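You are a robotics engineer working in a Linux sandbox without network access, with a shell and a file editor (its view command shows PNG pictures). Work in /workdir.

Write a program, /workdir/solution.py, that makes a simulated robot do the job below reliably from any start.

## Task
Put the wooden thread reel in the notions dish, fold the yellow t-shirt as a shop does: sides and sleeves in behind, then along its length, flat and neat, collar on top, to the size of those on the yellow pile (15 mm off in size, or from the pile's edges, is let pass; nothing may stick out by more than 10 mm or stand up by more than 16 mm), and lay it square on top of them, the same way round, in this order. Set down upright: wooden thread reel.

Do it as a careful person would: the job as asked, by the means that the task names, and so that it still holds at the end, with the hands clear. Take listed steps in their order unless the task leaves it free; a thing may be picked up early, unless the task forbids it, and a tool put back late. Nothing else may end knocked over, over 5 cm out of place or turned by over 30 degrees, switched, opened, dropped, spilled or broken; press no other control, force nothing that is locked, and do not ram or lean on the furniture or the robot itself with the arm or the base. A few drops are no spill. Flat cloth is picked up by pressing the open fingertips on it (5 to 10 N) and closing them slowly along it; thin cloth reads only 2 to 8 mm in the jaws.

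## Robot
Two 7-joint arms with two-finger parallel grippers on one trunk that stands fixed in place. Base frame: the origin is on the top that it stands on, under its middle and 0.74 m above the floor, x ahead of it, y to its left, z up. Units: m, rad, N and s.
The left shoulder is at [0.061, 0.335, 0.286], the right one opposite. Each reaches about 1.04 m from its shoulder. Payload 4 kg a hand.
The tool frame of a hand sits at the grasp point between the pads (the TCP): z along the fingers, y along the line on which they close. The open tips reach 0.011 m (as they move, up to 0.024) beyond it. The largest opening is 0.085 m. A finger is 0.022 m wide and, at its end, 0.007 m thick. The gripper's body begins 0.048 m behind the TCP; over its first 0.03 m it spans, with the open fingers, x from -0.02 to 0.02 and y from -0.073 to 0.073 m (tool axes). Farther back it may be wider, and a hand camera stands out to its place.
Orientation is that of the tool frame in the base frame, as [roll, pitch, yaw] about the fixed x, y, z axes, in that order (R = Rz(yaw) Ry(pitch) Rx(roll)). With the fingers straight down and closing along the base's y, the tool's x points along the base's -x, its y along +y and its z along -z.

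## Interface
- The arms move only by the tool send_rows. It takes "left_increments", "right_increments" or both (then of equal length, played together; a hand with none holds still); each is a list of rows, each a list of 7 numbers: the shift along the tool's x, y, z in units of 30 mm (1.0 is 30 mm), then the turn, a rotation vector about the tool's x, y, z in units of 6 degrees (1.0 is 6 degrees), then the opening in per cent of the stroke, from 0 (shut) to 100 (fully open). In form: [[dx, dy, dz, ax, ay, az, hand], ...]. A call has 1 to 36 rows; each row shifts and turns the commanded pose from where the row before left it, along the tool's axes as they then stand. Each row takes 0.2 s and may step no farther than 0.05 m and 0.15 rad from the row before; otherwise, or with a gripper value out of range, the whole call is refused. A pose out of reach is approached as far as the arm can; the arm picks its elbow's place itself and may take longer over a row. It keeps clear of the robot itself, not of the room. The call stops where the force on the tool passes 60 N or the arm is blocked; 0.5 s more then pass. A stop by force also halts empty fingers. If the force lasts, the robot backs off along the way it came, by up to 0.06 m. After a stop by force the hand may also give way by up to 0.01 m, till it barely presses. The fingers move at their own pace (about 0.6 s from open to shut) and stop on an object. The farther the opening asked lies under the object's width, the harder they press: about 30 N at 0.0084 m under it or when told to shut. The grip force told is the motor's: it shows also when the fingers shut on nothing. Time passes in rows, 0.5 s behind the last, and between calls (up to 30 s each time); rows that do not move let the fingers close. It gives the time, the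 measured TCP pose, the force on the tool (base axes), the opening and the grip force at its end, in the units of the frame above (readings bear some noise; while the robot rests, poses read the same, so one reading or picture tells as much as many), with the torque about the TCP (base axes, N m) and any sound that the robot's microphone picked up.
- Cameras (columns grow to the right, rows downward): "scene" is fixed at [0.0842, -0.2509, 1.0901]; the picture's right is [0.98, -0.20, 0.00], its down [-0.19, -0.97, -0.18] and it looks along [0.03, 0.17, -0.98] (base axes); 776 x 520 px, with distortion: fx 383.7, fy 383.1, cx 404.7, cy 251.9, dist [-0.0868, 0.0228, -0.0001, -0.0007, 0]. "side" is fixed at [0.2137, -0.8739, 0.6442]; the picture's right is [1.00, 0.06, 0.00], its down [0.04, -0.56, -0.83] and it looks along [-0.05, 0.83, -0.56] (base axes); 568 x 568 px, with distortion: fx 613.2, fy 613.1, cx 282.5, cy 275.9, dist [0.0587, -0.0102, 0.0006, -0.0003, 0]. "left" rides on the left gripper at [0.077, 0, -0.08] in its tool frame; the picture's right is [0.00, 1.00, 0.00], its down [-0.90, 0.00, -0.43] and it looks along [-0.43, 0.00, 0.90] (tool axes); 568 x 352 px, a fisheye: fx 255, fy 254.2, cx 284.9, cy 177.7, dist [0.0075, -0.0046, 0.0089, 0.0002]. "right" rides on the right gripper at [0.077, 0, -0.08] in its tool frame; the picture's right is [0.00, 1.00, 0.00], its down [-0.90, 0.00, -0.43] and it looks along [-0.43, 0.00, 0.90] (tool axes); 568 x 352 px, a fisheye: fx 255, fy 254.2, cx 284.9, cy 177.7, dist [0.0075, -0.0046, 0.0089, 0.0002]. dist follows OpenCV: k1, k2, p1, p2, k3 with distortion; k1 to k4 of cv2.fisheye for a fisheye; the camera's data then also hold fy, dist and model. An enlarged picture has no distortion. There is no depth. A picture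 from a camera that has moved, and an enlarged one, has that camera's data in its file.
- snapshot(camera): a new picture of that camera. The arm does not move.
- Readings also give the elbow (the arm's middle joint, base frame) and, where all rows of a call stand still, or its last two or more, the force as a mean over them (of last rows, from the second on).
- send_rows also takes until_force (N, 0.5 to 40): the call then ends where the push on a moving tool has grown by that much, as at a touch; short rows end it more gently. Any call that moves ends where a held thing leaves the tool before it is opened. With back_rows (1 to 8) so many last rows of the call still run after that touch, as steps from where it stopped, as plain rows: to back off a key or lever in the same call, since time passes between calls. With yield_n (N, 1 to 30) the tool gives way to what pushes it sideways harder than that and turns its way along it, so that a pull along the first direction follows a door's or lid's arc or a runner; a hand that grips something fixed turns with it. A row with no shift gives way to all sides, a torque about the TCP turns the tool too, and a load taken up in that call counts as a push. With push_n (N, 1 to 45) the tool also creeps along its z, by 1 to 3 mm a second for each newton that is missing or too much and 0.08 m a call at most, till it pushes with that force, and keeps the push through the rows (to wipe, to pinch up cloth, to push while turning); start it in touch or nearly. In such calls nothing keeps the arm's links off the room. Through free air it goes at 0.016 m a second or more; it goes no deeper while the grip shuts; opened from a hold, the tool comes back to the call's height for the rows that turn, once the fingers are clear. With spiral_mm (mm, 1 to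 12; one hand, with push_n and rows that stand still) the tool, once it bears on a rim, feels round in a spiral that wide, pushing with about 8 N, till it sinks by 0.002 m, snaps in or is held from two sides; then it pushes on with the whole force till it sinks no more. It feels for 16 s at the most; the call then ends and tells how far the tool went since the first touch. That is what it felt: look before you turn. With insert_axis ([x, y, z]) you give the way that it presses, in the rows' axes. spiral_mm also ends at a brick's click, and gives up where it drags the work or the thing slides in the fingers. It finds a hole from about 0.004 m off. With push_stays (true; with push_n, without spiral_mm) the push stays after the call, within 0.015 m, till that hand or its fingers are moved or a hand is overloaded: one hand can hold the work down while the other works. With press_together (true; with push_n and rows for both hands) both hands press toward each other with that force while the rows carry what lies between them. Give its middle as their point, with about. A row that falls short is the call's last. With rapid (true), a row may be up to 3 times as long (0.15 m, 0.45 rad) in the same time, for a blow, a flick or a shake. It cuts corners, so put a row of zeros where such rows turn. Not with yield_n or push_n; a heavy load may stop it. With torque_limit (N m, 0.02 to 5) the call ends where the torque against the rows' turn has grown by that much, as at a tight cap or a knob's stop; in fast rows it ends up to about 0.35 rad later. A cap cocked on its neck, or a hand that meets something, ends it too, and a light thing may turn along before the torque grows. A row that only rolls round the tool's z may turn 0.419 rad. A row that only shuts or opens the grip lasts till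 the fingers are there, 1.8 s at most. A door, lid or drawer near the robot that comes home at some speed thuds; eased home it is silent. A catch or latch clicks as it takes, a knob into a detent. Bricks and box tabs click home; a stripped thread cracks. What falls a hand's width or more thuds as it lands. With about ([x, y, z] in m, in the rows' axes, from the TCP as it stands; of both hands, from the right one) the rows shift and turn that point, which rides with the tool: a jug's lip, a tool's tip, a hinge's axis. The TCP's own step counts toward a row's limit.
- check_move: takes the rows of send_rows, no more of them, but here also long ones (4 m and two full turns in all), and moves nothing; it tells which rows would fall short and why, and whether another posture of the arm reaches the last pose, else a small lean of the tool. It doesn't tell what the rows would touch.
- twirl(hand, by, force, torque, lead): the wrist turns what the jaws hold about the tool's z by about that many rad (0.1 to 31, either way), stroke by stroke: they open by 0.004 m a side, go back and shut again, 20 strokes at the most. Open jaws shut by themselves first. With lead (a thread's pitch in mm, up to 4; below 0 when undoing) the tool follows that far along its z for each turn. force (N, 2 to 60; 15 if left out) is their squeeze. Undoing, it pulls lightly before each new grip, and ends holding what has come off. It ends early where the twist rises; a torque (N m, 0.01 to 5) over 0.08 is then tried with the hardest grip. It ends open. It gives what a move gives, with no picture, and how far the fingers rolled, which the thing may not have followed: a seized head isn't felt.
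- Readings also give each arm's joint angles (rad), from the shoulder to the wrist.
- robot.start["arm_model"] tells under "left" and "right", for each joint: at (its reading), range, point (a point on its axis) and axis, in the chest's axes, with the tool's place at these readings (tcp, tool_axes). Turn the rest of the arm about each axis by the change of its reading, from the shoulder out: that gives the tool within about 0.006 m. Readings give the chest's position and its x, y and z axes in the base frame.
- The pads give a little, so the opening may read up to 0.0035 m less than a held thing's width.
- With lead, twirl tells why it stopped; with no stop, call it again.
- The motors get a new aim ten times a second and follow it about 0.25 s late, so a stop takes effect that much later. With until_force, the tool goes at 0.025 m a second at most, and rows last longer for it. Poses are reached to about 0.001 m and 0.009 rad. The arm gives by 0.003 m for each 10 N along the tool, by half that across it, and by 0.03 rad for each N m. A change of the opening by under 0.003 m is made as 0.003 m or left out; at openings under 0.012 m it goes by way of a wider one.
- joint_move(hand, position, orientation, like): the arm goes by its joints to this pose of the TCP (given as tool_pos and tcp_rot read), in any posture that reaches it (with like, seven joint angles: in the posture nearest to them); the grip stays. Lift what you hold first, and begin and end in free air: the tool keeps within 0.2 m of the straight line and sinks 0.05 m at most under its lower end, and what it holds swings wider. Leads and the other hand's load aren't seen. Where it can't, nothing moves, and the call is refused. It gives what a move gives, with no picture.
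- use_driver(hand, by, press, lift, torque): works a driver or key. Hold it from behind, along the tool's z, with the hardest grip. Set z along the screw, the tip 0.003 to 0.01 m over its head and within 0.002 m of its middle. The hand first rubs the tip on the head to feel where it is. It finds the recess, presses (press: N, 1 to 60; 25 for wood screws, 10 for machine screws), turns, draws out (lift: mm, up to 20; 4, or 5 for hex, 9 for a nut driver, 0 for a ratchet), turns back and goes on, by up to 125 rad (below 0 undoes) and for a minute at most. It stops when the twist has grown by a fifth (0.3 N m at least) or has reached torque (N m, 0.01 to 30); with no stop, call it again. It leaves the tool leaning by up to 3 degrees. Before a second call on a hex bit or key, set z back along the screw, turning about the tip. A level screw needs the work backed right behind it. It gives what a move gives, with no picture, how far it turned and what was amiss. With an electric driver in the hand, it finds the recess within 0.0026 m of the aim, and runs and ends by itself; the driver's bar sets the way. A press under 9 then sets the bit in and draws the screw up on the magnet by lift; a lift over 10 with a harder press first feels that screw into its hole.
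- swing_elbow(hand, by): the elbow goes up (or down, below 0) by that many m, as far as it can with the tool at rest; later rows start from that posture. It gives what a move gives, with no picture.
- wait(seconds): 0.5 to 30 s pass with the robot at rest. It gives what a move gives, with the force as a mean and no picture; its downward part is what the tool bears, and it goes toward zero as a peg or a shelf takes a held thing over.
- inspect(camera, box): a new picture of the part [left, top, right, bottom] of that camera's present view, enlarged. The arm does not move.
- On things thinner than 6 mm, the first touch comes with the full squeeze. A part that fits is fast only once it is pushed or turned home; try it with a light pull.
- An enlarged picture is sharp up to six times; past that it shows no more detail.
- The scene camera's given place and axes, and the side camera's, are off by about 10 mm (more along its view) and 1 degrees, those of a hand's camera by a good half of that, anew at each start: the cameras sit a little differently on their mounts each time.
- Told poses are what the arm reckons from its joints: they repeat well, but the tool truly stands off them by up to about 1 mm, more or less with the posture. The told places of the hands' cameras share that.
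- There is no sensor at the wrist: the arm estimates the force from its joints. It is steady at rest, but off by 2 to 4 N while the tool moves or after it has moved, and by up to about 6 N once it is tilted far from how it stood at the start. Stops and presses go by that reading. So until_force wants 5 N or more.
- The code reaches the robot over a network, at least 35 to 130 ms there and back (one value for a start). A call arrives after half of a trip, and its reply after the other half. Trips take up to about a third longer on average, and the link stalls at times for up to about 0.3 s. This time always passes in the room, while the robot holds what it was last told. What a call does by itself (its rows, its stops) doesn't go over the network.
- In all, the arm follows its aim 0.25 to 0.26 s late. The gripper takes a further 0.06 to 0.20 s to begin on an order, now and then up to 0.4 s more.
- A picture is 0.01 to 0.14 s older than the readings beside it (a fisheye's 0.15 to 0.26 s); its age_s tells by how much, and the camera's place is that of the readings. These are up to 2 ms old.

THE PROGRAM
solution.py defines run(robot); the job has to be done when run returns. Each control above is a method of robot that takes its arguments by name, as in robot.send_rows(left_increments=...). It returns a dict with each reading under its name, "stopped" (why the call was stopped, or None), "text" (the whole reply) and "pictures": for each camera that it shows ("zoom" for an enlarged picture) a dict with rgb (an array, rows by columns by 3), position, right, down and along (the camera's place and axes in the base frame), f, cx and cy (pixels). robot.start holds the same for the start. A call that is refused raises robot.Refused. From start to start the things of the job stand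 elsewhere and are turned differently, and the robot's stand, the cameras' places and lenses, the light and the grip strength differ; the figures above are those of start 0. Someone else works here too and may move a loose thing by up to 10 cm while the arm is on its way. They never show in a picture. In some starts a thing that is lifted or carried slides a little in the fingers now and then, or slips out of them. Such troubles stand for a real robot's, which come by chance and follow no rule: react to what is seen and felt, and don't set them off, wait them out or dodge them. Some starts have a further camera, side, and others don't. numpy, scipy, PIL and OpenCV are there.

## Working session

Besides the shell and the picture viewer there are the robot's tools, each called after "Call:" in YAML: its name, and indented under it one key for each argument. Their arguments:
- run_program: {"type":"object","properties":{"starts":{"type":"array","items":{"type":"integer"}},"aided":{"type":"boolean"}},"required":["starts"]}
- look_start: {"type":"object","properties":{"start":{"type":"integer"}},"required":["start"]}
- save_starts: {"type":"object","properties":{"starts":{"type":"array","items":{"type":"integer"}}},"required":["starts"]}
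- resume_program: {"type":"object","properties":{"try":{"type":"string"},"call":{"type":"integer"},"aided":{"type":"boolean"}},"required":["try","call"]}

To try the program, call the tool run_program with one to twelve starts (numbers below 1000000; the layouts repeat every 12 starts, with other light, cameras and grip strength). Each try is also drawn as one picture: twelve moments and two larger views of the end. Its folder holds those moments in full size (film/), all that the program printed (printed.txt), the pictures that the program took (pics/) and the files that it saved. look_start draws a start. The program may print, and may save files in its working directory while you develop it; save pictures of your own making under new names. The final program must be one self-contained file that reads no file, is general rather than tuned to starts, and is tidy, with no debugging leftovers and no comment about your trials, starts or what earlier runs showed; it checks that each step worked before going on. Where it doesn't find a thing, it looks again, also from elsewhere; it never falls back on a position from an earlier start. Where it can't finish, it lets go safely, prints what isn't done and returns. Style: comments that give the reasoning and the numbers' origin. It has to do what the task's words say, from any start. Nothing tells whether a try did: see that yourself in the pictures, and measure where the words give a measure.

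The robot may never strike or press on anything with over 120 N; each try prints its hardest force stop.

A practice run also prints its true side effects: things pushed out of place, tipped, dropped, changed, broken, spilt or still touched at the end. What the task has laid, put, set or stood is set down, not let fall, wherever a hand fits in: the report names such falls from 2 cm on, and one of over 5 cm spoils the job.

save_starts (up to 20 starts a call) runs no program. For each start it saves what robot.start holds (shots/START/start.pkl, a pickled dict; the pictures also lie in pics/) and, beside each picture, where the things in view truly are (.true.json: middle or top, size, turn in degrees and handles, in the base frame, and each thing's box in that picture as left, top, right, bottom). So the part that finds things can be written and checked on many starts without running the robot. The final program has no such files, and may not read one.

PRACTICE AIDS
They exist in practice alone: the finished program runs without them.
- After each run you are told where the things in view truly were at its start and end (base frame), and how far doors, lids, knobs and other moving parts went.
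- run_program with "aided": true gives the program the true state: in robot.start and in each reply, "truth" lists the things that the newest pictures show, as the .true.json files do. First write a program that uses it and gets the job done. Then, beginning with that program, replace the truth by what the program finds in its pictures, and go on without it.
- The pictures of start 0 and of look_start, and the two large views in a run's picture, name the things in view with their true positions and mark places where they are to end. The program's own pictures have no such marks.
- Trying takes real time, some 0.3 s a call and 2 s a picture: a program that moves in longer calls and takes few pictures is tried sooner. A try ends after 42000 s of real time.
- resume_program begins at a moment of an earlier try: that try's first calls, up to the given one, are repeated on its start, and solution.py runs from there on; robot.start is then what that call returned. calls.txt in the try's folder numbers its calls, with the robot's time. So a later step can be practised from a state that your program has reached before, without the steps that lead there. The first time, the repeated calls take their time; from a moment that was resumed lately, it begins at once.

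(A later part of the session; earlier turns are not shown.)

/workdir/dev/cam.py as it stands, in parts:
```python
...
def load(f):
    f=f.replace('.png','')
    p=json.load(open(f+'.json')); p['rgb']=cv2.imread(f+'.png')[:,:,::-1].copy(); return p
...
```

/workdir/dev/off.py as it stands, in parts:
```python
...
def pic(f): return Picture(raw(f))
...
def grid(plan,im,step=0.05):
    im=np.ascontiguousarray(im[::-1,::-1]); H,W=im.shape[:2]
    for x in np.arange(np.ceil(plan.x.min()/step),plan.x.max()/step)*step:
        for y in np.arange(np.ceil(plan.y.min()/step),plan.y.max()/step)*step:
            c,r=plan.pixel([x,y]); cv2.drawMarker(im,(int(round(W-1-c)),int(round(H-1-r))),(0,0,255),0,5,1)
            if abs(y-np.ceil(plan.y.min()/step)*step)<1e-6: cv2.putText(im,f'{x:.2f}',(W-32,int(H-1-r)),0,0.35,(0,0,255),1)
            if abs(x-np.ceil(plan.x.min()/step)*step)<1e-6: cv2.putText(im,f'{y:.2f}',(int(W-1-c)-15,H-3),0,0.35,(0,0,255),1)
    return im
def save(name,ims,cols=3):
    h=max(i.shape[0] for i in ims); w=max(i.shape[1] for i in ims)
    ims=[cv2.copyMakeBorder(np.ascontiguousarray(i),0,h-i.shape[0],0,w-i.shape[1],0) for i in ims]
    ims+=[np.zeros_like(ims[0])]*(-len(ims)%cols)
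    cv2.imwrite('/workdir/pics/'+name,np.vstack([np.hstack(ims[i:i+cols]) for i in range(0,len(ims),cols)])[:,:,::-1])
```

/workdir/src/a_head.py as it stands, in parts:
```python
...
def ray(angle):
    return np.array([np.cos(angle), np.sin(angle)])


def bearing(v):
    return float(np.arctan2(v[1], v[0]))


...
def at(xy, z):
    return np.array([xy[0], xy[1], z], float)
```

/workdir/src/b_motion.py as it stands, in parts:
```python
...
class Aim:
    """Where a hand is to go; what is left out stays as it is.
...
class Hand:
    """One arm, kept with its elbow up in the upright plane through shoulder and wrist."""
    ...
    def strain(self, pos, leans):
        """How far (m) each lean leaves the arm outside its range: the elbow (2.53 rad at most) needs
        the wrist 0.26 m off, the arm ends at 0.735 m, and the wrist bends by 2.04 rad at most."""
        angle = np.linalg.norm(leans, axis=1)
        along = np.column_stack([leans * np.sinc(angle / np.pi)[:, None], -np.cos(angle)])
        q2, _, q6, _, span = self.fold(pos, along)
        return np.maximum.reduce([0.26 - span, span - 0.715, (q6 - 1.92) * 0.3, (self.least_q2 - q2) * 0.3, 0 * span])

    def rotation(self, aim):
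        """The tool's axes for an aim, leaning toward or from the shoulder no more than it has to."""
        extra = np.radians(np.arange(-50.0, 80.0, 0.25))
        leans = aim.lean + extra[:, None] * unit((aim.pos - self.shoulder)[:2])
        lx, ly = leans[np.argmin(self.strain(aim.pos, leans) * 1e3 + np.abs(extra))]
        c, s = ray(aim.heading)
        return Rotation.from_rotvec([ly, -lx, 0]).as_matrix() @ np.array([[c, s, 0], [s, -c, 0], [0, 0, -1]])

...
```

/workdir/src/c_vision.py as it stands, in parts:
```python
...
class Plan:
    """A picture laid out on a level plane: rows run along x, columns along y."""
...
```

```bash
cd /workdir; cat src/g_fold.py
```

```text
# --------------------------------------------------------------------------------------------
# Handling the shirt
# --------------------------------------------------------------------------------------------

FRONT = 0.415           # the table's front edge; the right half of the table is free up to there
NEAR_LINE = 0.125       # cloth is drawn up to here: the right arm's foot reaches to x = 0.106
# The side creases run this far from the shirt's middle, at the shoulder and at the hem. They
# close in a little toward the hem, since narrow flaps spring open while the folded shirt hangs.
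CREASE_TOP, CREASE_HEM = 0.092, 0.077
HEM_SHORT = 0.02        # the hem is laid this far short of the collar's top
SPLAY = 0.2             # two hands side by side lean apart by this much each (rad)
JAW, BITE = 0.038, 0.022    # a pinch that takes in 30 mm of an edge or more leaves it curled
X_AXIS, Y_AXIS = np.eye(2)
UPRIGHT = (0.0, 0.0)


class Mishap(Exception):
    """A step went wrong in a way that a new look and another attempt can mend."""


class View:
    """The loose shirt as a hand's camera sees it on the table."""

    def __init__(self, picture, pile, z=0.005, res=0.002, below=0.26):
        self.plan = plan = Plan(picture, (-0.10, -0.70), (0.52, below), z, res)
        tint = yellowness(picture.rgb)
        level = cloth_level(plan)
        mask = (tint > level).astype(np.uint8)
        cv2.fillConvexPoly(mask, cv2.convexHull(np.round(picture.project(pile.box(0.012))).astype(np.int32)), 0)
        mask = largest(cv2.morphologyEx((plan.warp(mask * 255) > 127).astype(np.uint8), cv2.MORPH_OPEN, disc(1)))
        # The white print on the chest belongs to the shirt, also where it lies at an edge.
        white = (plan.warp(tint) < 0.3 * level) & (plan.rgb.min(2) > 110) & (plan.x < FRONT)
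        white &= cv2.morphologyEx(mask.astype(np.uint8), cv2.MORPH_CLOSE, disc(int(0.045 / res))) > 0
        white = largest(white)
        self.print_area = white.sum() * res ** 2
        if self.print_area > 2e-4:
            mask |= cv2.morphologyEx((mask | white).astype(np.uint8), cv2.MORPH_CLOSE, disc(int(0.008 / res))) > 0
        self.mask = filled(mask)
        self.cloth = plan.points(self.mask)
        rim = self.mask & (cv2.erode(self.mask.astype(np.uint8), disc(1)) == 0)
        self.outline = plan.points(rim & (plan.x < FRONT))[::3]
        self.area = self.mask.sum() * res ** 2

    def overlap(self, outside):
        """How well a shape matches the cloth on the table (common area over joint area)."""
        points = np.column_stack([self.plan.x[::3, ::3].ravel(), self.plan.y[::3, ::3].ravel()])
        on_table = points[:, 0] < FRONT
        shape, seen = (outside(points) < 0) & on_table, self.mask[::3, ::3].ravel() & on_table
        return (shape & seen).sum() / max((shape | seen).sum(), 1)

    def edge(self, point, out, width=0.006):
        """Where the cloth ends on the line through a point."""
        line = self.cloth[np.abs((self.cloth - point) @ left_of(out)) < width]
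        if not len(line):
            raise Mishap("no cloth lies where an edge was expected")
        return point + out * ((line - point) @ out).max()

    def tip(self, way, near=None):
        """The cloth's farthest point along a way (near a place, if given), and how it points."""
        cloth = self.cloth if near is None else self.cloth[np.linalg.norm(self.cloth - near, axis=1) < 0.04]
        cloth = cloth[cloth[:, 0] < FRONT]
        if not len(cloth):
            raise Mishap("no cloth lies where a corner was expected")
        end = cloth[(cloth @ way).argmax()]
        return end, unit(end - self.cloth[np.linalg.norm(self.cloth - end, axis=1) < 0.045].mean(0))


class Outline:
    """The frame of a folded shirt: its middle line, found half way between its sides."""

    def __init__(self, view, up, turn=True):
        self.view, self.up, self.middle = view, up, view.cloth.mean(0)
        for _ in range(3):
            self.across = -left_of(self.up)
            self.bottom, self.top = np.percentile((view.cloth - self.middle) @ self.up, (0.1, 99.9))
            if turn:
                heights = np.linspace(self.bottom + 0.04, self.top - 0.025, 12)
                middles = np.array([self.side(1, h) + self.side(-1, h) for h in heights]) / 2
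                self.middle, self.up = middles.mean(0), unit(np.polyfit(heights, middles, 1)[0])
        self.across = -left_of(self.up)
        self.bottom, self.top = np.percentile((view.cloth - self.middle) @ self.up, (0.1, 99.9))

    def own(self, points):
        return (points - self.middle) @ np.array([self.across, self.up]).T

    def side(self, sign, height):
        return self.view.edge(self.middle + height * self.up, sign * self.across)

    def width(self, height):
        return float((self.side(1, height) - self.side(-1, height)) @ self.across)


class Tailor:
    """Spreads the shirt, folds it and lays it on the pile."""

    def __init__(self, arms, eyes, pile):
        self.arms, self.eyes, self.pile = arms, eyes, pile
        self.left, self.right = arms.left, arms.right

    # ---- small steps

    def go(self, *legs, **options):
        if not self.arms.go(*legs, **options):
            raise Mishap(self.arms.reply["stopped"] or "a hand did not get to its place")

    def holds(self, hand):
        """Empty jaws read 0, one layer of cloth reads about 1 mm."""
        return hand.aim.gap == 0 and self.arms.gap(hand) > 0.0005

    def carry(self, *legs, **options):
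        self.go(*legs, **options)
        if not all(self.holds(h) for h in (self.left, self.right) if h in legs[-1]):
            raise Mishap("the cloth is no longer in the fingers")

    def grip(self, hand, point, out, heading=None):
        """A level pinch about a point, with the jaws closing along `out`."""
        if heading is None:
            heading = hand.heading_for(at(point, 0), bearing(out))
        return hand.level_grip(at(point, 0), heading)

    def pinch(self, aims, gap=JAW, floor=0.0, plough=None):
        """Press the open fingertips on the cloth and close them slowly. The arm gives 0.3 mm for
        each newton, so an order 1.5 mm under the surface presses with 5 to 10 N. With `plough`
        (a way for each hand) one finger stands still, and the other comes the whole way to it."""
        def low(hand, above, opening, aside=0.0):
            aim = aims[hand]
            along, across = (abs(aim.lean @ ray(aim.heading + turn)) for turn in (0, np.pi / 2))
            corner = 0.011 * np.sin(along) + (opening / 2 + 0.007) * np.sin(across)    # fingers are 22 x 7 mm
            shift = aside * ray(aim.heading) + (plough[hand] * (gap - opening) / 2 if plough else 0)
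            return at(aim.pos[:2] + shift,
                      floor + above + (tip_reach(opening) - TIPS) * np.cos(np.linalg.norm(aim.lean)) + corner)

        self.go({h: Aim(low(h, 0.075, gap), a.heading, gap, a.lean) for h, a in aims.items()},
                {h: Aim(low(h, 0.025, gap)) for h in aims},
                {**{h: Aim(low(h, -0.0015, gap)) for h in aims}, "speed": 0.05})
        # The rows sway by a millimetre, since a row that only shuts the grip lasts up to 1.8 s.
        self.carry(*[{h: Aim(low(h, -0.0015, gap * f, aside), gap=gap * f) for h in aims}
                     for f, aside in ((0.8, 0.0013), (0.6, 0), (0.4, -0.0013), (0.2, 0), (0, 0.0013), (0, 0))])

    def release(self, ways, sweep, opening=0.026):
        """Open a little and slide off along the cloth's way, which strokes the pinched edge flat."""
        self.go({**{h: Aim(h.aim.pos + at(w * 0.004, 0), gap=opening) for h, w in ways.items()}, "time": 0.6},
                {**{h: Aim(h.aim.pos + at(w * sweep, 0)) for h, w in ways.items()}, "speed": 0.08},
                {h: Aim(h.aim.pos + at(w * sweep, 0.06)) for h, w in ways.items()})

    def look(self, z=0.005, res=0.002):
        """Both hands go clear, and the right one looks down on the working place."""
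        self.arms.go({h: Aim(at(h.aim.pos, max(0.12, h.aim.pos[2]))) for h in (self.left, self.right)},
                     {self.left: Aim((0.40, 0.12, 0.26), 0.0, STROKE, UPRIGHT),
                      self.right: Aim((0.30, -0.31, 0.34), 0.0, STROKE, UPRIGHT)})
        self.arms.settle(self.left)
        self.arms.settle(self.right)
        view = View(self.eyes.take(self.right), self.pile, z, res)
        LOG.view(view)  #DEV
        return view

    def clear_of_pile(self, low_x, high_x):
        """The y up to which the table is free between two x."""
        rim = self.pile.rim(0.008)
        return rim[(rim[:, 0] > low_x) & (rim[:, 0] < high_x), 1].min(initial=0.03)

    # ---- spreading

    def pinch_tip(self, hand, view, way):
        end, out = view.tip(way)
        self.pinch({hand: self.grip(hand, end - 0.016 * out, left_of(out))}, 0.045)

    def trail(self):
        """Let the shirt hang from the right hand and draw it out along the table. Its lowest point
        ends farthest from the hand, and that is always a corner of the hem or a sleeve."""
        right = self.right
        self.carry({right: Aim(at(right.aim.pos, 0.10))}, {right: Aim((0.31, -0.14, 0.54), 0.0, None, UPRIGHT)})
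        self.carry({right: Aim((0.31, -0.60, 0.06))})

    def turn_end_for_end(self, view, way):
        """Take the tip that lies farthest along a way and trail the shirt from it."""
        self.pinch_tip(self.right, view, way)
        self.trail()

    def let_go(self, hand):
        self.arms.go({hand: Aim(hand.aim.pos - 0.015 * UP, gap=0.04), "time": 0.4},
                     {hand: Aim(hand.aim.pos + 0.03 * UP, gap=0.06), "time": 0.4})

    def lay_across(self):
        """With one corner in the right hand, the left takes the opposite one. Held by both, the
        shirt hangs in two flat halves, and is laid so, folded along its diagonal."""
        left, right = self.left, self.right
        self.go({left: Aim((0.31, -0.12, 0.28), 0.0, STROKE, UPRIGHT)})
        view = View(self.eyes.take(left), self.pile)
        LOG.view(view)  #DEV
        self.pinch_tip(left, view, Y_AXIS)
        span = np.linalg.norm((left.aim.pos - right.aim.pos)[:2])

        def both(x, z, span, skew=0.0):
            return {left: Aim((x - skew, -0.335 + span / 2, z), -np.pi / 2, None, UPRIGHT),
                    right: Aim((x + skew, -0.335 - span / 2, z), -np.pi / 2, None, UPRIGHT)}

        self.carry(both(0.40, 0.25, span), both(0.47, 0.28, span))
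        self.arms.go(both(0.47, 0.28, min(span + 0.10, 0.50)), until_force=5)
        span = np.linalg.norm(left.aim.pos - right.aim.pos) - 0.02
        LOG.w('span', span)  #DEV
        self.carry(both(0.47, 0.12, span), {**both(0.13, 0.03, span, 0.02), "speed": 0.2})
        self.release({left: -X_AXIS, right: -X_AXIS}, 0.012, 0.035)

    def side_holds(self, lie):
        """The sides whose shoulder and hem corner lie free, each with the bearing from the one to the other."""
        holds = []
        for side in (1, -1):
            own = np.array([(0.118 * side, -0.055), (0.125 * side, -0.378)])
            points = lie.place(own)
            beneath = np.where(lie.depth(lie.spread(own))[:, None] < 0, lie.own(points), lie.own(lie.mirrored(points)))
            free = (outside_by(SHIRT, beneath) > 0.015) | (np.linalg.norm(beneath - own, axis=1) < 0.05)
            if free.all() and points[:, 0].max() < FRONT - 0.02:
                holds.append((side, points[1] - points[0]))
        return holds

    def hang_and_lay(self, span, heading_left, heading_right):
        """Hang the shirt in front of the table by its side, hem in the left hand, and draw it over
        the edge toward the robot. The edge smooths it, and the face that looked outward ends on top."""
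        left, right = self.left, self.right
        along = ray(np.radians(100))     # a slant keeps the right hand off its own arm's foot
        out = -left_of(along)
        y = min(self.clear_of_pile(0.05, FRONT) - 0.04, -0.11)
        ends = {left: np.array([NEAR_LINE, -0.33]) + along * (y + 0.33) / along[1]}
        ends[right] = ends[left] - along * span
        headings = {left: heading_left, right: heading_right}
        self.carry({h: Aim(at(h.aim.pos, 0.04)) for h in ends},
                   {h: Aim((0.47, y - span * (h is right), 0.27), headings[h], None, UPRIGHT) for h in ends},
                   {h: Aim((0.48, y - span * (h is right), 0.09)) for h in ends})
        LOG.side(self)  #DEV
        self.carry({**{h: Aim(at(ends[h] + out * 0.16, 0.04)) for h in ends}, "speed": 0.2},
                   {**{h: Aim(at(ends[h], 0.012), headings[h] + np.radians(10)) for h in ends}, "speed": 0.15})
        self.release({h: -out for h in ends}, 0.016, 0.03)

    def lay_by_side(self, view, lie, side):
        """Hold a shoulder and the hem's corner under it: so the shirt falls open."""
        def direction(own, way):
            return unit(lie.place([np.add(own, np.multiply(way, 0.002))])[0] - lie.place([own])[0])

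        shoulder, corner = (0.118 * side, -0.055), (0.125 * side, -0.378)
        out = direction(shoulder, (0.42 * side, 0.91))
        top = view.edge(lie.place([shoulder])[0], out)
        if np.linalg.norm(top - lie.place([shoulder])[0]) > 0.05:
            raise Mishap("the shoulder does not lie at the cloth's edge")
        hem, hem_out = view.tip(direction(corner, (0.7 * side, -0.7)), lie.place([corner])[0])
        aims = {self.left: self.grip(self.left, hem - 0.018 * hem_out, left_of(hem_out)),
                self.right: self.grip(self.right, top - 0.017 * out, left_of(out))}
        LOG.mark(view, aims, lie)  #DEV
        self.pinch(aims, 0.042)
        self.hang_and_lay(0.315, -np.pi / 2, -np.pi / 2)

    def far_side(self, lie):
        """The side of the shirt that lies open and away from the robot, if the rest is fit for a crease."""
        side = np.sign(lie.across[0])
        line = lie.spread([(CREASE_TOP * side, -0.04), (CREASE_HEM * side, -0.375)])
        clear = lie.depth(line).min() > 0.06 and lie.layers(line)[1].min() > 0.015
        return side if clear and line[:, 0].max() < FRONT - 0.025 and lie.up[1] < -0.8 else 0

    def lay_by_crease(self, view, lie, side):
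        """Pinch up both ends of the far side's crease and lay the shirt by them. That turns the
        shirt over, and the side beyond the crease comes to lie folded on top."""
        shoulder = view.edge(lie.spread((CREASE_TOP * side, -0.06)), lie.up) - 0.02 * lie.up
        hem = view.edge(lie.spread((CREASE_HEM * side, -0.33)), -lie.up) + 0.014 * lie.up
        aims = {self.left: self.grip(self.left, hem, lie.across, bearing(lie.up)),
                self.right: self.grip(self.right, shoulder, lie.across, bearing(lie.up))}
        LOG.mark(view, aims, lie)  #DEV
        self.pinch(aims, 0.04)
        self.hang_and_lay(0.338, -np.pi / 2, -np.pi / 2)

    # ---- folding

    def fold_far_side(self, view, lie, side):
        """Take the far sleeve and the hem's corner, draw the shirt to the front of the table,
        and fold that side over at the pile's width from the first crease."""
        left, right = self.left, self.right
        out, along = lie.normal, left_of(lie.normal)
        corner = view.tip(out + along, lie.spread((0.13 * side, -0.38)))[0]
        points = {left: view.edge(corner - 0.018 * along - 0.03 * out, out, 0.004) - BITE * out,
                  right: view.edge(lie.spread((0.15 * side, -0.145)), out, 0.004) - BITE * out}
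        widths = {h: 2 * np.interp(lie.own(p)[1], (-0.39, -0.03), (CREASE_HEM, CREASE_TOP)) for h, p in points.items()}
        flaps = {h: (p - view.edge(p, -out, 0.02)) @ out - widths[h] - 0.003 for h, p in points.items()}
        aims = {h: self.grip(h, p + out * JAW / 2, out, bearing(-along)) for h, p in points.items()}
        LOG.mark(view, aims, lie); LOG.w('flaps', list(flaps.values()))  #DEV
        self.pinch(aims)
        y = min(self.clear_of_pile(0.2, FRONT) - 0.04, -0.09)
        span = (points[left] - points[right]) @ along + 0.004
        ends = {h: np.array([0.305 + widths[h] / 2 + flaps[h], y - span * (h is right)]) for h in points}
        arc = [{**{h: Aim(at(ends[h] + X_AXIS * (flaps[h] - 0.003) * (np.cos(a) - 1), 0.014 + 0.7 * flaps[h] * np.sin(a)))
                   for h in ends}, "speed": 0.15} for a in np.radians(np.arange(30, 181, 30))]
        self.carry({h: Aim(at(h.aim.pos, 0.015)) for h in ends},
                   {**{h: Aim(at(ends[h], 0.015), -np.pi / 2) for h in ends}, "speed": 0.12}, *arc)
        self.release({h: -X_AXIS for h in ends}, 0.031)

    def fold_length(self, view):
        """Take the hem's corners, draw the strip up to the pile (the left arm does not reach the
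        collar where it lies), and fold the hem over onto the shoulders. The sleeves stay flat."""
        left, right = self.left, self.right
        strip = Outline(view, Y_AXIS)
        out, along = strip.across, strip.up
        points = {h: view.edge(strip.side(sign, strip.top - 0.025) - sign * 0.017 * out, along, 0.004) - BITE * along
                  for h, sign in ((left, -1), (right, 1))}
        # The cameras face away from each other, so the hands fit side by side.
        aims = {h: Aim(at(points[h] + along * JAW / 2, 0), bearing(out) - np.pi * (h is left), None, -0.05 * sign * out)
                for h, sign in ((left, -1), (right, 1))}
        LOG.mark(view, aims); LOG.w('strip', strip.top - strip.bottom, [round(strip.width(strip.bottom + d), 3) for d in (0.05, 0.2, 0.36)])  #DEV
        self.go({left: Aim((0.24, 0.02, 0.2), -np.pi / 2), right: Aim((0.40, -0.2, 0.2))},
                {left: Aim((0.23, -0.06, 0.12), -np.pi, JAW, (0.05, 0))})
        self.pinch(aims)
        # The strip follows the hands like a board, so they keep their places to each other.
        places = {h: strip.own(p) - (0, strip.top - BITE) for h, p in points.items()}

        def both(middle, z, tip=0.0, speed=0.15):
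            return {left: Aim(at(middle + places[left], z), -np.pi, None, (0.1, -tip)),
                    right: Aim(at(middle + places[right], z), 0.0, None, (-0.1, -tip)), "speed": speed}

        fold = np.array([0.305, self.clear_of_pile(0.2, 0.4) - 0.035])
        self.carry({h: Aim(at(h.aim.pos, 0.04)) for h in places},
                   both(fold + 0.04 * Y_AXIS, 0.085), both(fold + 0.18 * Y_AXIS, 0.075),
                   both(fold + 0.14 * Y_AXIS, 0.12), both(fold + 0.01 * Y_AXIS, 0.15))
        # From here the right camera sees where the collar has come to lie.
        view = View(self.eyes.take(right), self.pile, 0.006, 0.001, below=fold[1] - 0.09)
        collar = Outline(view, Y_AXIS, turn=False)
        shoulders = (collar.side(1, collar.bottom + 0.055) + collar.side(-1, collar.bottom + 0.055)) / 2
        LOG.view(view); LOG.w('collar', shoulders, fold)  #DEV
        if np.linalg.norm(shoulders - (fold - 0.145 * Y_AXIS)) > 0.05:
            raise Mishap("the strip did not follow the hands")
        hem = shoulders + (HEM_SHORT + BITE - 0.055) * Y_AXIS
        places = {h: p * (1, -1) for h, p in places.items()}
        self.carry(both(hem + 0.075 * Y_AXIS, 0.09, 0.35), both(hem, 0.024, 0.4))
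        self.release({h: -Y_AXIS for h in places}, 0.03)
        self.go({left: Aim((0.26, -0.05, 0.2), -np.pi / 2)})

    def lay_on_pile(self, view):
        """Take the folded shirt by its fold, where the outer layer wraps all others, let it hang,
        and lay it on the pile from the collar's end outward. That turns it collar up."""
        left, right, pile = self.left, self.right, self.pile
        packet = Outline(view, Y_AXIS)
        out, along = packet.across, packet.up
        points = {h: view.edge(packet.side(sign, packet.top - 0.035) - sign * 0.018 * out, along, 0.004) - 0.024 * along
                  for h, sign in ((left, 1), (right, -1))}
        aims = {h: Aim(at(points[h] + along * JAW / 2, 0), bearing(out), None, -SPLAY * sign * out)
                for h, sign in ((left, 1), (right, -1))}
        LOG.mark(view, aims); LOG.w('packet', packet.top - packet.bottom, [round(packet.width(packet.bottom + d), 3) for d in (0.05, 0.15)])  #DEV
        self.go({right: Aim(at(points[right] - 0.03 * out, 0.16), 0.0, JAW, (SPLAY, 0)),
                 left: Aim(at(points[left] + 0.05 * out, 0.14), 0.0, JAW, (-SPLAY, 0))})
        self.pinch(aims, floor=0.001)
        half = np.linalg.norm(points[left] - points[right]) / 2

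        def both(middle, z, turn, tip=0.0, speed=0.18):
            e = ray(turn)
            return {left: Aim(at(middle + half * e, z), turn, None, tip * left_of(e) - 0.25 * e),
                    right: Aim(at(middle - half * e, z), turn, None, tip * left_of(e) + 0.25 * e), "speed": speed}

        start, first = (left.aim.pos + right.aim.pos)[:2] / 2, bearing(points[left] - points[right])
        last, near = bearing(pile.across), pile.middle + pile.up * pile.LENGTH / 2
        self.carry({h: Aim(at(h.aim.pos, 0.05)) for h in aims}, both(start - 0.03 * along, 0.11, first),
                   both(start - 0.08 * along, 0.19, first), both(start - 0.08 * along, 0.26, first + 0.2))
        LOG.side(self)  #DEV
        self.carry(both(pile.middle, 0.26, last, 0.3), both(near, 0.255, last, 0.5))
        LOG.side(self)  #DEV
        self.carry(both(near - 0.02 * pile.up, 0.22, last, 0.5), both(near - 0.08 * pile.up, 0.185, last, 0.3),
                   both(near - 0.15 * pile.up, 0.125, last, 0.1), both(near - 0.183 * pile.up, 0.064, last, 0, 0.1))
        self.release({h: -pile.up for h in aims}, 0.02, 0.03)

    def make_strip(self):
        """Work on the shirt until both sides are folded in behind. Each round begins with a look,
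        and takes the shortest way on from how the shirt lies."""
        left, right = self.left, self.right
        trailed = 0
        for _ in range(14):
            view = self.look()
            lie = fit_lie(view) if view.area > 0.05 else None
            LOG.w('lie', view.area, view.print_area, lie and (lie.match, lie.values.round(3)))  #DEV
            try:
                known = lie is not None and lie.match > 0.83
                side = self.far_side(lie) if known else 0
                holds = [s for s, line in self.side_holds(lie) if line[1] > 0.12] if known else []
                if side and self.near_side_folded(lie) and view.print_area < 2e-4:
                    LOG.step('far')  #DEV
                    self.fold_far_side(view, lie, side)
                    return
                if side:
                    LOG.step('crease')  #DEV
                    self.lay_by_crease(view, lie, side)
                elif holds:
                    LOG.step('side')  #DEV
                    self.lay_by_side(view, lie, holds[0])
                else:
                    LOG.step('trail')  #DEV
                    way = Y_AXIS
                    if not trailed:
                        middle, outer = view.cloth.mean(0), view.cloth[view.cloth[:, 0] > 0.2]
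                        way = unit(outer[np.linalg.norm(outer - middle, axis=1).argmax()] - middle)
                    self.turn_end_for_end(view, way)
                    trailed += 1
                    if trailed < 2:
                        self.let_go(right)
                    else:
                        LOG.step('across')  #DEV
                        self.lay_across()
            except Mishap as mishap:
                LOG.step(f'MISHAP {mishap}')  #DEV
                self.put_down()
        raise GiveUp("the shirt could not be spread out")

    def near_side_folded(self, lie):
        crease = lie.depth(lie.spread([(0, -0.03), (0, -0.39)]))
        return lie.match > 0.9 and np.abs(crease - (CREASE_TOP + 0.002, CREASE_HEM + 0.004)).max() < 0.014

    def put_down(self):
        """After a mishap, lay down gently what is still held, and open."""
        hands = (self.left, self.right)
        holding = [h for h in hands if self.holds(h)]
        empty = [h for h in hands if h not in holding]
        if empty:
            self.arms.go({h: Aim(h.aim.pos + 0.08 * UP, gap=0.05) for h in empty})
        if holding and max(h.aim.pos[2] for h in holding) > 0.02:
            self.arms.go({h: Aim((min(h.aim.pos[0], 0.25), min(h.aim.pos[1], -0.12), 0.05)) for h in holding})
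        for hand in holding:
            self.arms.go({hand: Aim(hand.aim.pos + 0.003 * UP, gap=0.04), "time": 0.4})
```

```bash
cd /workdir; cat dev/e24.py; echo ------; cat dev/e18.py; echo -----; cat dev/dry.py; echo ----; cat dev/off.py; echo ----; cat dev/height.py; echo ---; cat dev/rows2.py; ls shots/0 shots/0/pics runs/022_start1 | head -100
```

```text
def run(robot):
    T=tailor(robot); A=T.arms; left,right,pile=T.left,T.right,T.pile
    view=T.look(0.015,0.001)
    packet = Outline(view, Y_AXIS)
    out, along = packet.across, packet.up
    points = {h: view.edge(packet.side(sign, packet.top - 0.035) - sign * 0.018 * out, along, 0.004) - 0.024 * along
              for h, sign in ((left, 1), (right, -1))}
    aims = {h: Aim(at(points[h] + along * JAW / 2, 0), bearing(out), None, -SPLAY * sign * out) for h, sign in ((left, 1), (right, -1))}
    T.go({right: Aim(at(points[right] - 0.03 * out, 0.16), 0.0, JAW, (SPLAY, 0)), left: Aim(at(points[left] + 0.05 * out, 0.14), 0.0, JAW, (-SPLAY, 0))})
    T.pinch(aims, floor=0.002)
    half = np.linalg.norm(points[left] - points[right]) / 2
    def both(middle, z, turn, tip=0.0, speed=0.3):
        e = ray(turn)
        return {left: Aim(at(middle + half * e, z), turn, None, tip * left_of(e) - 0.17 * e),
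                right: Aim(at(middle - half * e, z), turn, None, tip * left_of(e) + 0.3 * e), "speed": speed}
    def note(tag):
        LOG.w('    T ZOOM'); LOG.seen(robot.inspect(camera='side',box=[200,60,500,360])); t=LOG.t
        m=at(pile.middle,0.041); M=np.array([at(pile.across,0),at(pile.up,0),UP])
        LOG.w('N',tag,[((np.array(p)-m)@M.T*1000).round().astype(int).tolist() for p in t['own_corners']+[t['neck']]],t['top_z'],[((np.array(p)-m)@M.T*1000).round().astype(int).tolist()[:2] for p in t['corners']],A.reply['left_elbow'])
    start, first = (left.aim.pos + right.aim.pos)[:2] / 2, bearing(points[left] - points[right])
    last, near = bearing(pile.across), pile.middle + pile.up * pile.LENGTH / 2
    knee=start+along*((near-start)@left_of(pile.up))/(along@left_of(pile.up))
    def curve(t): return (1-t)**2*start+2*t*(1-t)*knee+t*t*near
    T.carry({h: Aim(at(h.aim.pos, 0.04)) for h in aims}, both(start, 0.10, first,0.2,0.18))
    path=[both(curve(t),z,first+(last-first)*g,tip,0.2) for t,z,g,tip in ((0.2,0.125,0.15,0.3),(0.4,0.14,0.38,0.4),(0.6,0.155,0.65,0.5),(0.8,0.175,0.92,0.6),(0.92,0.2,1,0.65),(1.02,0.236,1,0.65))]
    arc=[both(near-d*pile.up,pile.TOP+z,last,tip,0.22) for d,z,tip in ((0.01,0.17,0.65),(0.045,0.163,0.65),(0.08,0.152,0.6),(0.115,0.132,0.5))]
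    down=[both(near-d*pile.up,pile.TOP+z,last,tip,0.18) for d,z,tip in ((0.142,0.103,0.7),(0.162,0.068,0.75),(0.173,0.04,0.8),(0.174,0.02,0.8))]
    arc=[both(near-d*pile.up,pile.TOP+z,last,0.65,0.22) for d,z in ((0.01,0.17),(0.045,0.163),(0.08,0.152),(0.115,0.132))]
    T.carry(*path,*arc,*down); note('down')
    T.go({**{h:Aim(h.aim.pos-at(pile.up*0.003,0),gap=0.022) for h in aims},'time':0.6},{**{h:Aim(h.aim.pos+at(-pile.up*0.035,0.012)) for h in aims},'speed':0.06},{h:Aim(h.aim.pos+at(-pile.up*0.06,0.08)) for h in aims}); note('free')
    def own(u,v): return pile.middle+u*pile.across+v*pile.up
    def pair(u,v,z,**k): return {left:Aim(at(own(u+0.045,v),z),bearing(-pile.up),0.016,-0.3*pile.across),right:Aim(at(own(u-0.045,v),z),bearing(-pile.up),0.016,0.3*pile.across),**k}
    T.go({left:Aim((0.45,0.30,0.25),0.0,STROKE,UPRIGHT),right:Aim(at(own(-0.05,-0.08),0.12),bearing(-pile.up),0.03,UPRIGHT)})
    def stereo(tag):
        for u,v in ((-0.06,0.04),(0.06,0.04),(0.06,-0.03),(-0.06,-0.03)):
            T.go({right:Aim(at(own(u,v),0.19),bearing(-pile.up),STROKE,UPRIGHT)}); T.eyes.take(right)
        note(tag)
    stereo('laid')
    def pat(u,v,z,g=0.03): return [{right:Aim(at(own(u,v),0.085),gap=g)},{right:Aim(at(own(u,v),z+0.002)),'speed':0.1},{right:Aim(at(own(u,v),z))},{right:Aim(at(own(u,v),0.085))}]
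    T.go(*[l for v in (-0.08,-0.06) for u in (-0.06,0.06) for l in pat(u,v,0.044)])
    stereo('pats')
    # ironing from the middle of the fold out to both corners
    for s_ in (1,-1):
        T.go({right:Aim(at(own(0,-0.075),0.085),bearing(-pile.up),0.0)},{right:Aim(at(own(0,-0.075),0.053)),'speed':0.1},{right:Aim(at(own(0.085*s_,-0.075),0.055)),'speed':0.08},{right:Aim(at(own(0.09*s_,-0.075),0.09))})
    stereo('iron')
    T.go(*[l for v in (0.05,0.01,-0.03) for u in (-0.06,0.06) for l in pat(u,v,0.046)])
    stereo('sides')
------
def run(robot):
    T=tailor(robot,True)
    try:
        T.make_strip()
        LOG.step('length'); T.fold_length(T.look(0.008,0.001))
        LOG.step('pile'); T.lay_on_pile(T.look(0.015,0.001))
        end_views(T)
    except (GiveUp,Mishap) as e:
        LOG.step(f'END {e}'); T.put_down(); T.look(0.01)
    print(''.join(s[0] for s in LOG.steps))
-----
"""Dry run of solution.py against a fake robot: ideal motion, fixed pictures. Catches coding errors and row limits."""
import sys,pickle,numpy as np,os,importlib.util,json,tempfile
sys.path.insert(0,'/workdir/dev')
from cam import load
from scipy.spatial.transform import Rotation as Rot
class Fake:
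    class Refused(Exception): pass
    def __init__(s,start=0,pic='/workdir/runs/004_start0/pics/006_left'):
        s.start=pickle.load(open(f'/workdir/shots/{start}/start.pkl','rb')); s.r=dict(s.start); s.pic=load(pic)
        s.start['truth']=s.r['truth']=json.load(open(f'/workdir/shots/{start}/pics/000_scene.true.json'))['things']
    def send_rows(s,left_increments=None,right_increments=None,**k):
        s.r=dict(s.r)
        for h,rows in (('left',left_increments),('right',right_increments)):
            if not rows: continue
            json.dumps(rows); assert len(rows)<=36
            p=np.array(s.r[h+'_tool_pos']); R=Rot.from_euler('xyz',s.r[h+'_tcp_rot'])
            for r in rows:
                r=np.array(r); assert np.linalg.norm(r[:3])*0.03<=(0.15 if k.get('rapid') else 0.05) and np.linalg.norm(r[3:6])*np.radians(6)<=0.15 and 0<=r[6]<=100,r
                p=p+R.apply(r[:3]*0.03); R=R*Rot.from_rotvec(r[3:6]*np.radians(6))
            s.r[h+'_tool_pos']=p.tolist(); s.r[h+'_tcp_rot']=R.as_euler('xyz').tolist(); s.r[h+'_finger_gap']=max(r[6]*0.00085,0.004); n=len(rows)
        s.r['clock']+=n*0.2+0.6; return s.r
    def joint_move(s,hand,position,orientation,like):
        json.dumps([position,orientation,like]); s.r=dict(s.r); s.r[hand+'_tool_pos']=position; s.r[hand+'_tcp_rot']=orientation; s.r[hand+'_joint angles']=like; return s.r
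    def snapshot(s,camera): return {**s.r,'pictures':{camera:s.pic}}
    def inspect(s,camera,box): return {**s.r,'pictures':{'zoom':s.pic}}
    def wait(s,seconds): return s.r
if __name__=='__main__':
    spec=importlib.util.spec_from_file_location('sol','/workdir/solution.py'); m=importlib.util.module_from_spec(spec); spec.loader.exec_module(m)
    os.chdir(tempfile.mkdtemp()); m.run(Fake(*([0,sys.argv[1]] if len(sys.argv)>1 else []))); os.system("grep '^\\[' log.txt | cut -c1-80")
----
"""Offline access to the library parts."""
import glob,json,sys,os
exec(''.join(open(f).read() for f in sorted(glob.glob('/workdir/src/[a-y]_*.py'))+['/workdir/src/z_log.py']))
def raw(f):
    f=f.replace('.png',''); p=json.load(open(f+'.json')); p['rgb']=cv2.imread(f+'.png')[:,:,::-1].copy(); return p
def pic(f): return Picture(raw(f))
def pics(run,cam='*'): return sorted(f for f in glob.glob(f'/workdir/runs/{run}/pics/*_{cam}.png') if '/000_' not in f)
def grid(plan,im,step=0.05):
    im=np.ascontiguousarray(im[::-1,::-1]); H,W=im.shape[:2]
    for x in np.arange(np.ceil(plan.x.min()/step),plan.x.max()/step)*step:
        for y in np.arange(np.ceil(plan.y.min()/step),plan.y.max()/step)*step:
            c,r=plan.pixel([x,y]); cv2.drawMarker(im,(int(round(W-1-c)),int(round(H-1-r))),(0,0,255),0,5,1)
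            if abs(y-np.ceil(plan.y.min()/step)*step)<1e-6: cv2.putText(im,f'{x:.2f}',(W-32,int(H-1-r)),0,0.35,(0,0,255),1)
            if abs(x-np.ceil(plan.x.min()/step)*step)<1e-6: cv2.putText(im,f'{y:.2f}',(int(W-1-c)-15,H-3),0,0.35,(0,0,255),1)
    return im
def save(name,ims,cols=3):
    h=max(i.shape[0] for i in ims); w=max(i.shape[1] for i in ims)
    ims=[cv2.copyMakeBorder(np.ascontiguousarray(i),0,h-i.shape[0],0,w-i.shape[1],0) for i in ims]
    ims+=[np.zeros_like(ims[0])]*(-len(ims)%cols)
    cv2.imwrite('/workdir/pics/'+name,np.vstack([np.hstack(ims[i:i+cols]) for i in range(0,len(ims),cols)])[:,:,::-1])
----
exec(open('/workdir/dev/off.py').read())
def heights(pictures,low,high,zs,res=0.001,win=4):
    best=None; costs=[]
    greys=[p.rgb.astype(np.float32).mean(2) for p in pictures]
    for z in zs:
        ims=[]
        for p,g in zip(pictures,greys):
            pl=Plan(p,low,high,z,res); w=np.log(pl.warp(g)+5); w=cv2.GaussianBlur(w,(0,0),1.0)-cv2.GaussianBlur(w,(0,0),4); 
            ims.append(w/np.sqrt(cv2.GaussianBlur(w*w,(0,0),win)+1e-5))
        n=len(ims); s=sum(ims); c=(s*s-sum(i*i for i in ims))/(n*(n-1))
        costs.append(cv2.GaussianBlur(c,(0,0),win))
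    costs=np.array(costs); return np.array(zs)[costs.argmax(0)],costs.max(0),pl
if __name__=='__main__':
    run=sorted(glob.glob('/workdir/runs/*'))[-1].split('/')[-1]; f=pics(run,'right'); n=int(sys.argv[1]); f=f[-4*n:]; m=np.array([0.218,0.117]); ims=[]; tops=[]
    for k in range(n):
        P=[pic(x) for x in f[4*k:4*k+4]]; h,c,pl=heights(P,m-0.15,m+0.15,np.arange(-0.008,0.09,0.0015))
        z0=np.median(h[(h<0.012)&(c>0.5)]); h=h-z0
        inner=np.linalg.norm(np.dstack([pl.x,pl.y])-m,axis=2)<0.085
        print(round(z0,4),np.percentile(h[inner],(10,50,90)).round(3))
        col=cv2.applyColorMap(np.clip((h-0.04)/0.04*255,0,255).astype(np.uint8),cv2.COLORMAP_JET)[:,:,::-1].copy(); col[c<0.25]=0
        ims.append(cv2.resize(col[::-1,::-1],(400,400),interpolation=0)); tops.append(cv2.resize(Plan(P[0],m-0.15,m+0.15,0.06,0.001).rgb[::-1,::-1],(400,400)))
    save('a.png',ims+tops,n)
---
# rows2.py TRY starts [width] [only looks]: debug views of some starts
import sys,glob,cv2,numpy as np
w=int(sys.argv[3]) if len(sys.argv)>3 else 200
rows=[]
for s in sys.argv[2].split(','):
    r=f'/workdir/runs/{sys.argv[1]}_start{s}'; row=[]
    for f in sorted(glob.glob(r+'/d*.jpg')):
        im=cv2.imread(f); H,W=im.shape[:2]; im=cv2.resize(im[int(H*.08):int(H*.82),int(W*.25):int(W*.97)],(w,int(w*.66)),interpolation=cv2.INTER_AREA)
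        cv2.putText(im,s+':'+f.split('/')[-1][1:3],(2,11),0,0.4,(0,0,0),1); row.append(im)
    n=1700//w
    rows+=[row[i:i+n] for i in range(0,len(row),n)]
n=max(map(len,rows)); cv2.imwrite('/workdir/pics/a.png',np.vstack([np.hstack(r+[np.zeros_like(r[0])]*(n-len(r))) for r in rows]))
runs/022_start1:
calls.txt
d01_v.jpg
d02_v.jpg
d03_v.jpg
d04_v.jpg
d05_v.jpg
d06_v.jpg
d07_v.jpg
d08_v.jpg
d09_v.jpg
d10_v.jpg
d11_v.jpg
d12_v.jpg
d13_v.jpg
end0.jpg
end1.jpg
film
film.png
log.txt
pics
printed.txt
solution.py

shots/0:
pics
start.pkl

shots/0/pics:
000_left.json
000_left.png
000_left.true.json
000_right.json
000_right.png
000_right.true.json
000_scene.json
000_scene.png
000_scene.true.json
000_side.json
000_side.png
000_side.true.json
```

```bash
cd /workdir; cat shots/0/pics/000_scene.true.json | head -c 2500; echo; cat shots/0/pics/000_left.json; python3 - <<'E'
exec(open('dev/off.py').read())
ims=[]
for s in (0,3,6,9):
    p=pic(f'shots/{s}/pics/000_scene'); pl=Plan(p,(-0.05,-0.5),(0.5,0.5),0.02,0.00125); ims.append(grid(pl,pl.rgb.copy(),0.1))
save('a.png',ims,2)
E
```

```text
{"time_s": 0.0, "things": [{"name": "wooden thread reel", "centre": [0.191, 0.326, 0.025], "size": [0.036, 0.036, 0.05], "yaw": 66.0, "tilt": 0, "foot_top_z": [0.0, 0.05], "box": [396, 116, 407, 135]}, {"name": "notions dish", "top": [0.297, 0.296, 0.004], "size": [0.088, 0.088], "yaw": 75.0}, {"name": "yellow t-shirt", "centre": [0.242, -0.264, 0.029], "corners": [[0.155, -0.287, 0.017], [0.288, -0.353, 0.003], [0.354, -0.226, 0.005], [0.207, -0.186, 0.009]], "top_z": 0.093, "own_corners": [[0.301, -0.241, 0.002], [0.281, -0.305, 0.002], [0.249, -0.35, 0.004], [0.218, -0.237, 0.001]], "lies_open": 0.22, "neck": [0.234, -0.325, 0.027], "box": [431, 288, 496, 354]}, {"name": "notions dish", "centre":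 [0.297, 0.296, 0.014], "size": [0.1, 0.1, 0.028], "yaw": 75.0, "tilt": 0, "foot_top_z": [0.0, 0.028], "box": [420, 113, 455, 148]}, {"name": "folded yellow t-shirt", "centre": [0.192, 0.058, 0.03], "size": [0.18, 0.199, 0.02], "yaw": 111.0, "tilt": 0, "foot_top_z": [0.02, 0.041], "box": [381, 171, 446, 246]}, {"name": "folded yellow t-shirt", "centre": [0.196, 0.063, 0.01], "size": [0.18, 0.199, 0.02], "yaw": 109.0, "tilt": 0, "foot_top_z": [-0.002, 0.022]}]}
{"position": [0.4585, 0.0871, 0.3457], "right": [-0.0007, 1.0, -0.0004], "down": [0.9028, 0.0008, 0.43], "along": [0.43, -0.0001, -0.9028], "f": 255.0, "cx": 284.9, "cy": 177.7, "fy": 254.2, "dist": [0.0075, -0.0046, 0.0089, 0.0002], "model": "fisheye", "age_s": 0.174}
```

View /workdir/pics/a.png

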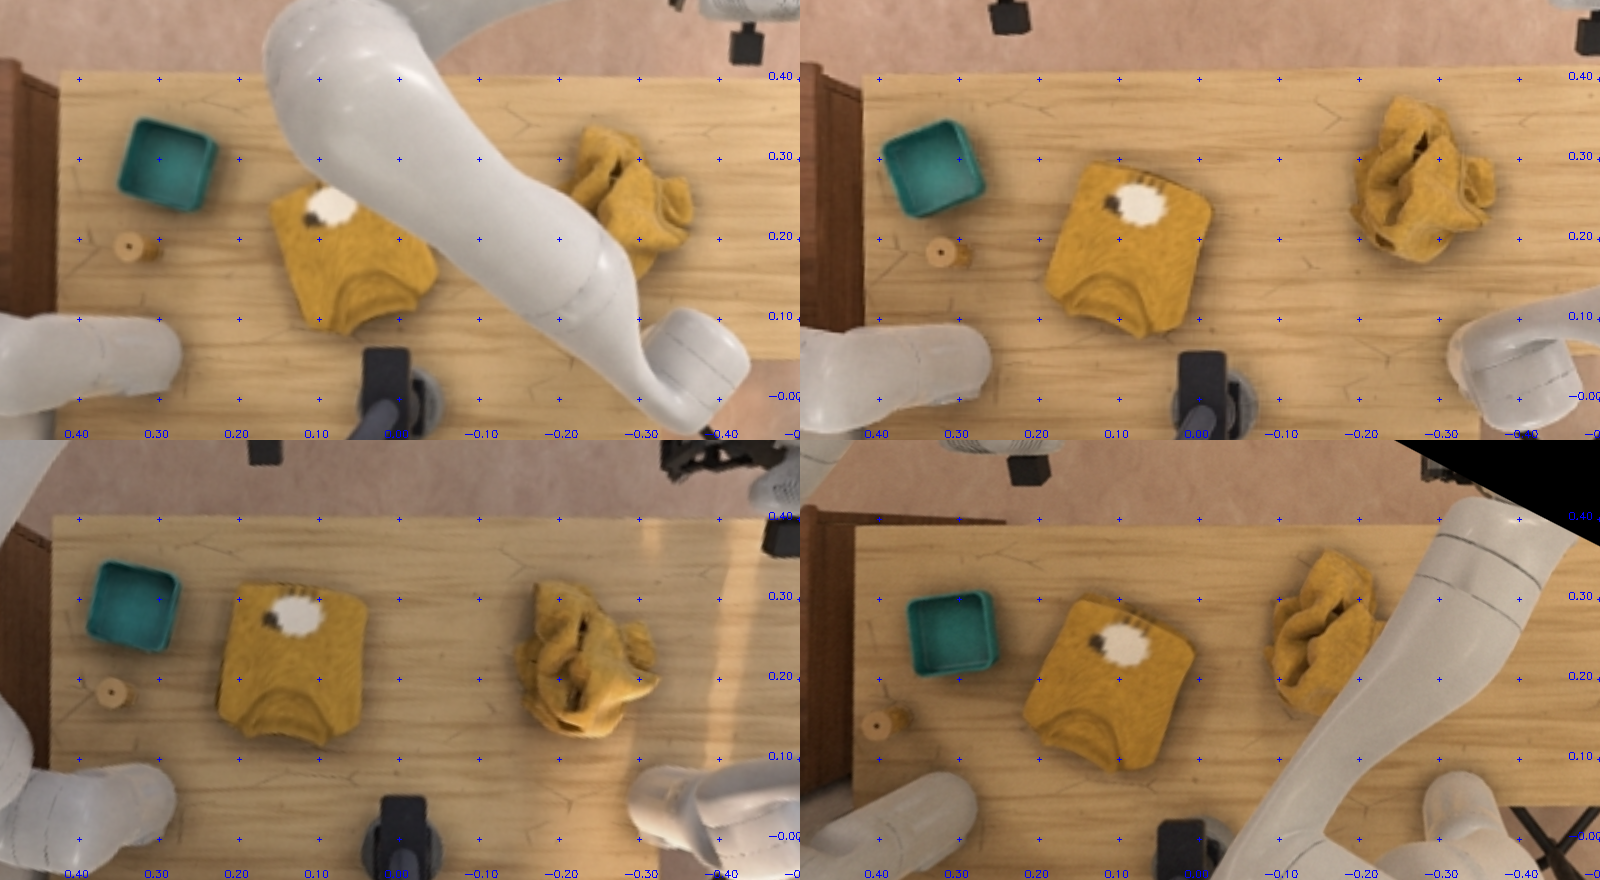

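```bash
cd /workdir
python3 - <<'E'
exec(open('dev/off.py').read())
import pickle
for s in range(12):
    T=json.load(open(f'shots/{s}/pics/000_scene.true.json'))['things']
    for c in ('left','right','side'):
        f=f'shots/{s}/pics/000_{c}.true.json'
        if os.path.exists(f): T+=json.load(open(f))['things']
    g=lambda n:next((np.array(t['centre']) for t in T if t['name']==n and 'centre' in t),None)
    r,d,p=g('wooden thread reel'),g('notions dish'),g('folded yellow t-shirt')
    if r is None or d is None: print(s,'none'); continue
    L=Hand('left',None)
    az=bearing(r[:2]-L.shoulder[:2]); out=[]
    for z in (0.03,0.10):
        a=Aim(at(r,z),az,None,np.zeros(2)); R=L.rotation(a); out.append(round(np.degrees(np.arccos(-R[2,2]))))
    lean=-np.radians(out[0])*ray(bearing(d[:2]-L.shoulder[:2]))
    print(s,r[:2],d[:2],p[:2],'rad',np.linalg.norm(r[:2]-L.shoulder[:2]).round(3),'az',round(np.degrees(az)),out,[L.strain(at(d,z),lean[None]) for z in (0.03,0.1)],np.linalg.norm(r[:2]-d[:2]).round(3))
E
cat shots/0/start.pkl | python3 -c "
import sys,pickle; d=pickle.loads(sys.stdin.buffer.read()); print([j['range'] for j in d['arm_model']['left']['joints']] if 'joints' in d['arm_model']['left'] else d['arm_model']['left'])"
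```

```text
0 [0.191 0.326] [0.297 0.296] [0.192 0.058] rad 0.131 az -4 [22, 16] [array([0.]), array([0.])] 0.11
1 [0.17 0.37] [0.285 0.368] [0.228 0.125] rad 0.115 az 18 [25, 20] [array([0.]), array([0.])] 0.115
2 none
3 [0.192 0.322] [0.296 0.346] [0.19  0.102] rad 0.133 az -6 [22, 16] [array([0.]), array([0.])] 0.107
4 [0.171 0.362] [0.338 0.361] [0.228 0.122] rad 0.114 az 14 [26, 20] [array([0.]), array([0.])] 0.167
5 none
6 [0.192 0.351] [0.301 0.334] [0.228 0.133] rad 0.133 az 7 [21, 16] [array([0.]), array([0.])] 0.11
7 none
8 none
9 none
10 [0.17  0.323] [0.3   0.355] [0.232 0.095] rad 0.111 az -6 [26, 21] [array([0.]), array([0.])] 0.134
11 none
{'at': [0.22078, 0.61785, -0.47124, 1.19677, 0.27035, 1.38684, 2.47627], 'range': [[-3.05433, 3.05433], [-2.19911, 2.19911], [-3.05433, 3.05433], [0.03491, 2.53073], [-3.05433, 3.05433], [-2.04204, 2.04204], [-3.05433, 3.05433]], 'point': [[0.06, 0.33, -0.1283], [0.0612, 0.3352, 0.0], [0.1815, 0.3148, 0.1715], [0.2969, 0.2831, 0.3447], [0.4546, 0.1516, 0.3083], [0.5364, 0.0872, 0.2889], [0.5363, 0.087, 0.1215]], 'axis': [[0.0, 0.0, -1.0], [0.2189, 0.9757, 0.0], [0.5652, -0.1268, 0.8151], [0.5561, 0.7884, -0.2629], [0.7737, -0.6066, -0.1827], [0.617, 0.787, -0.0003], [-0.0001, -0.0003, -1.0]], 'slides': [False, False, False, False, False, False, False], 'tcp': [0.5363, 0.087, -0.0206], 'tool_axes': [[-1.0, -0.0005, 0.0001], [-0.0005, 1.0, -0.0003], [-0.0001, -0.0003, -1.0]]}
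```

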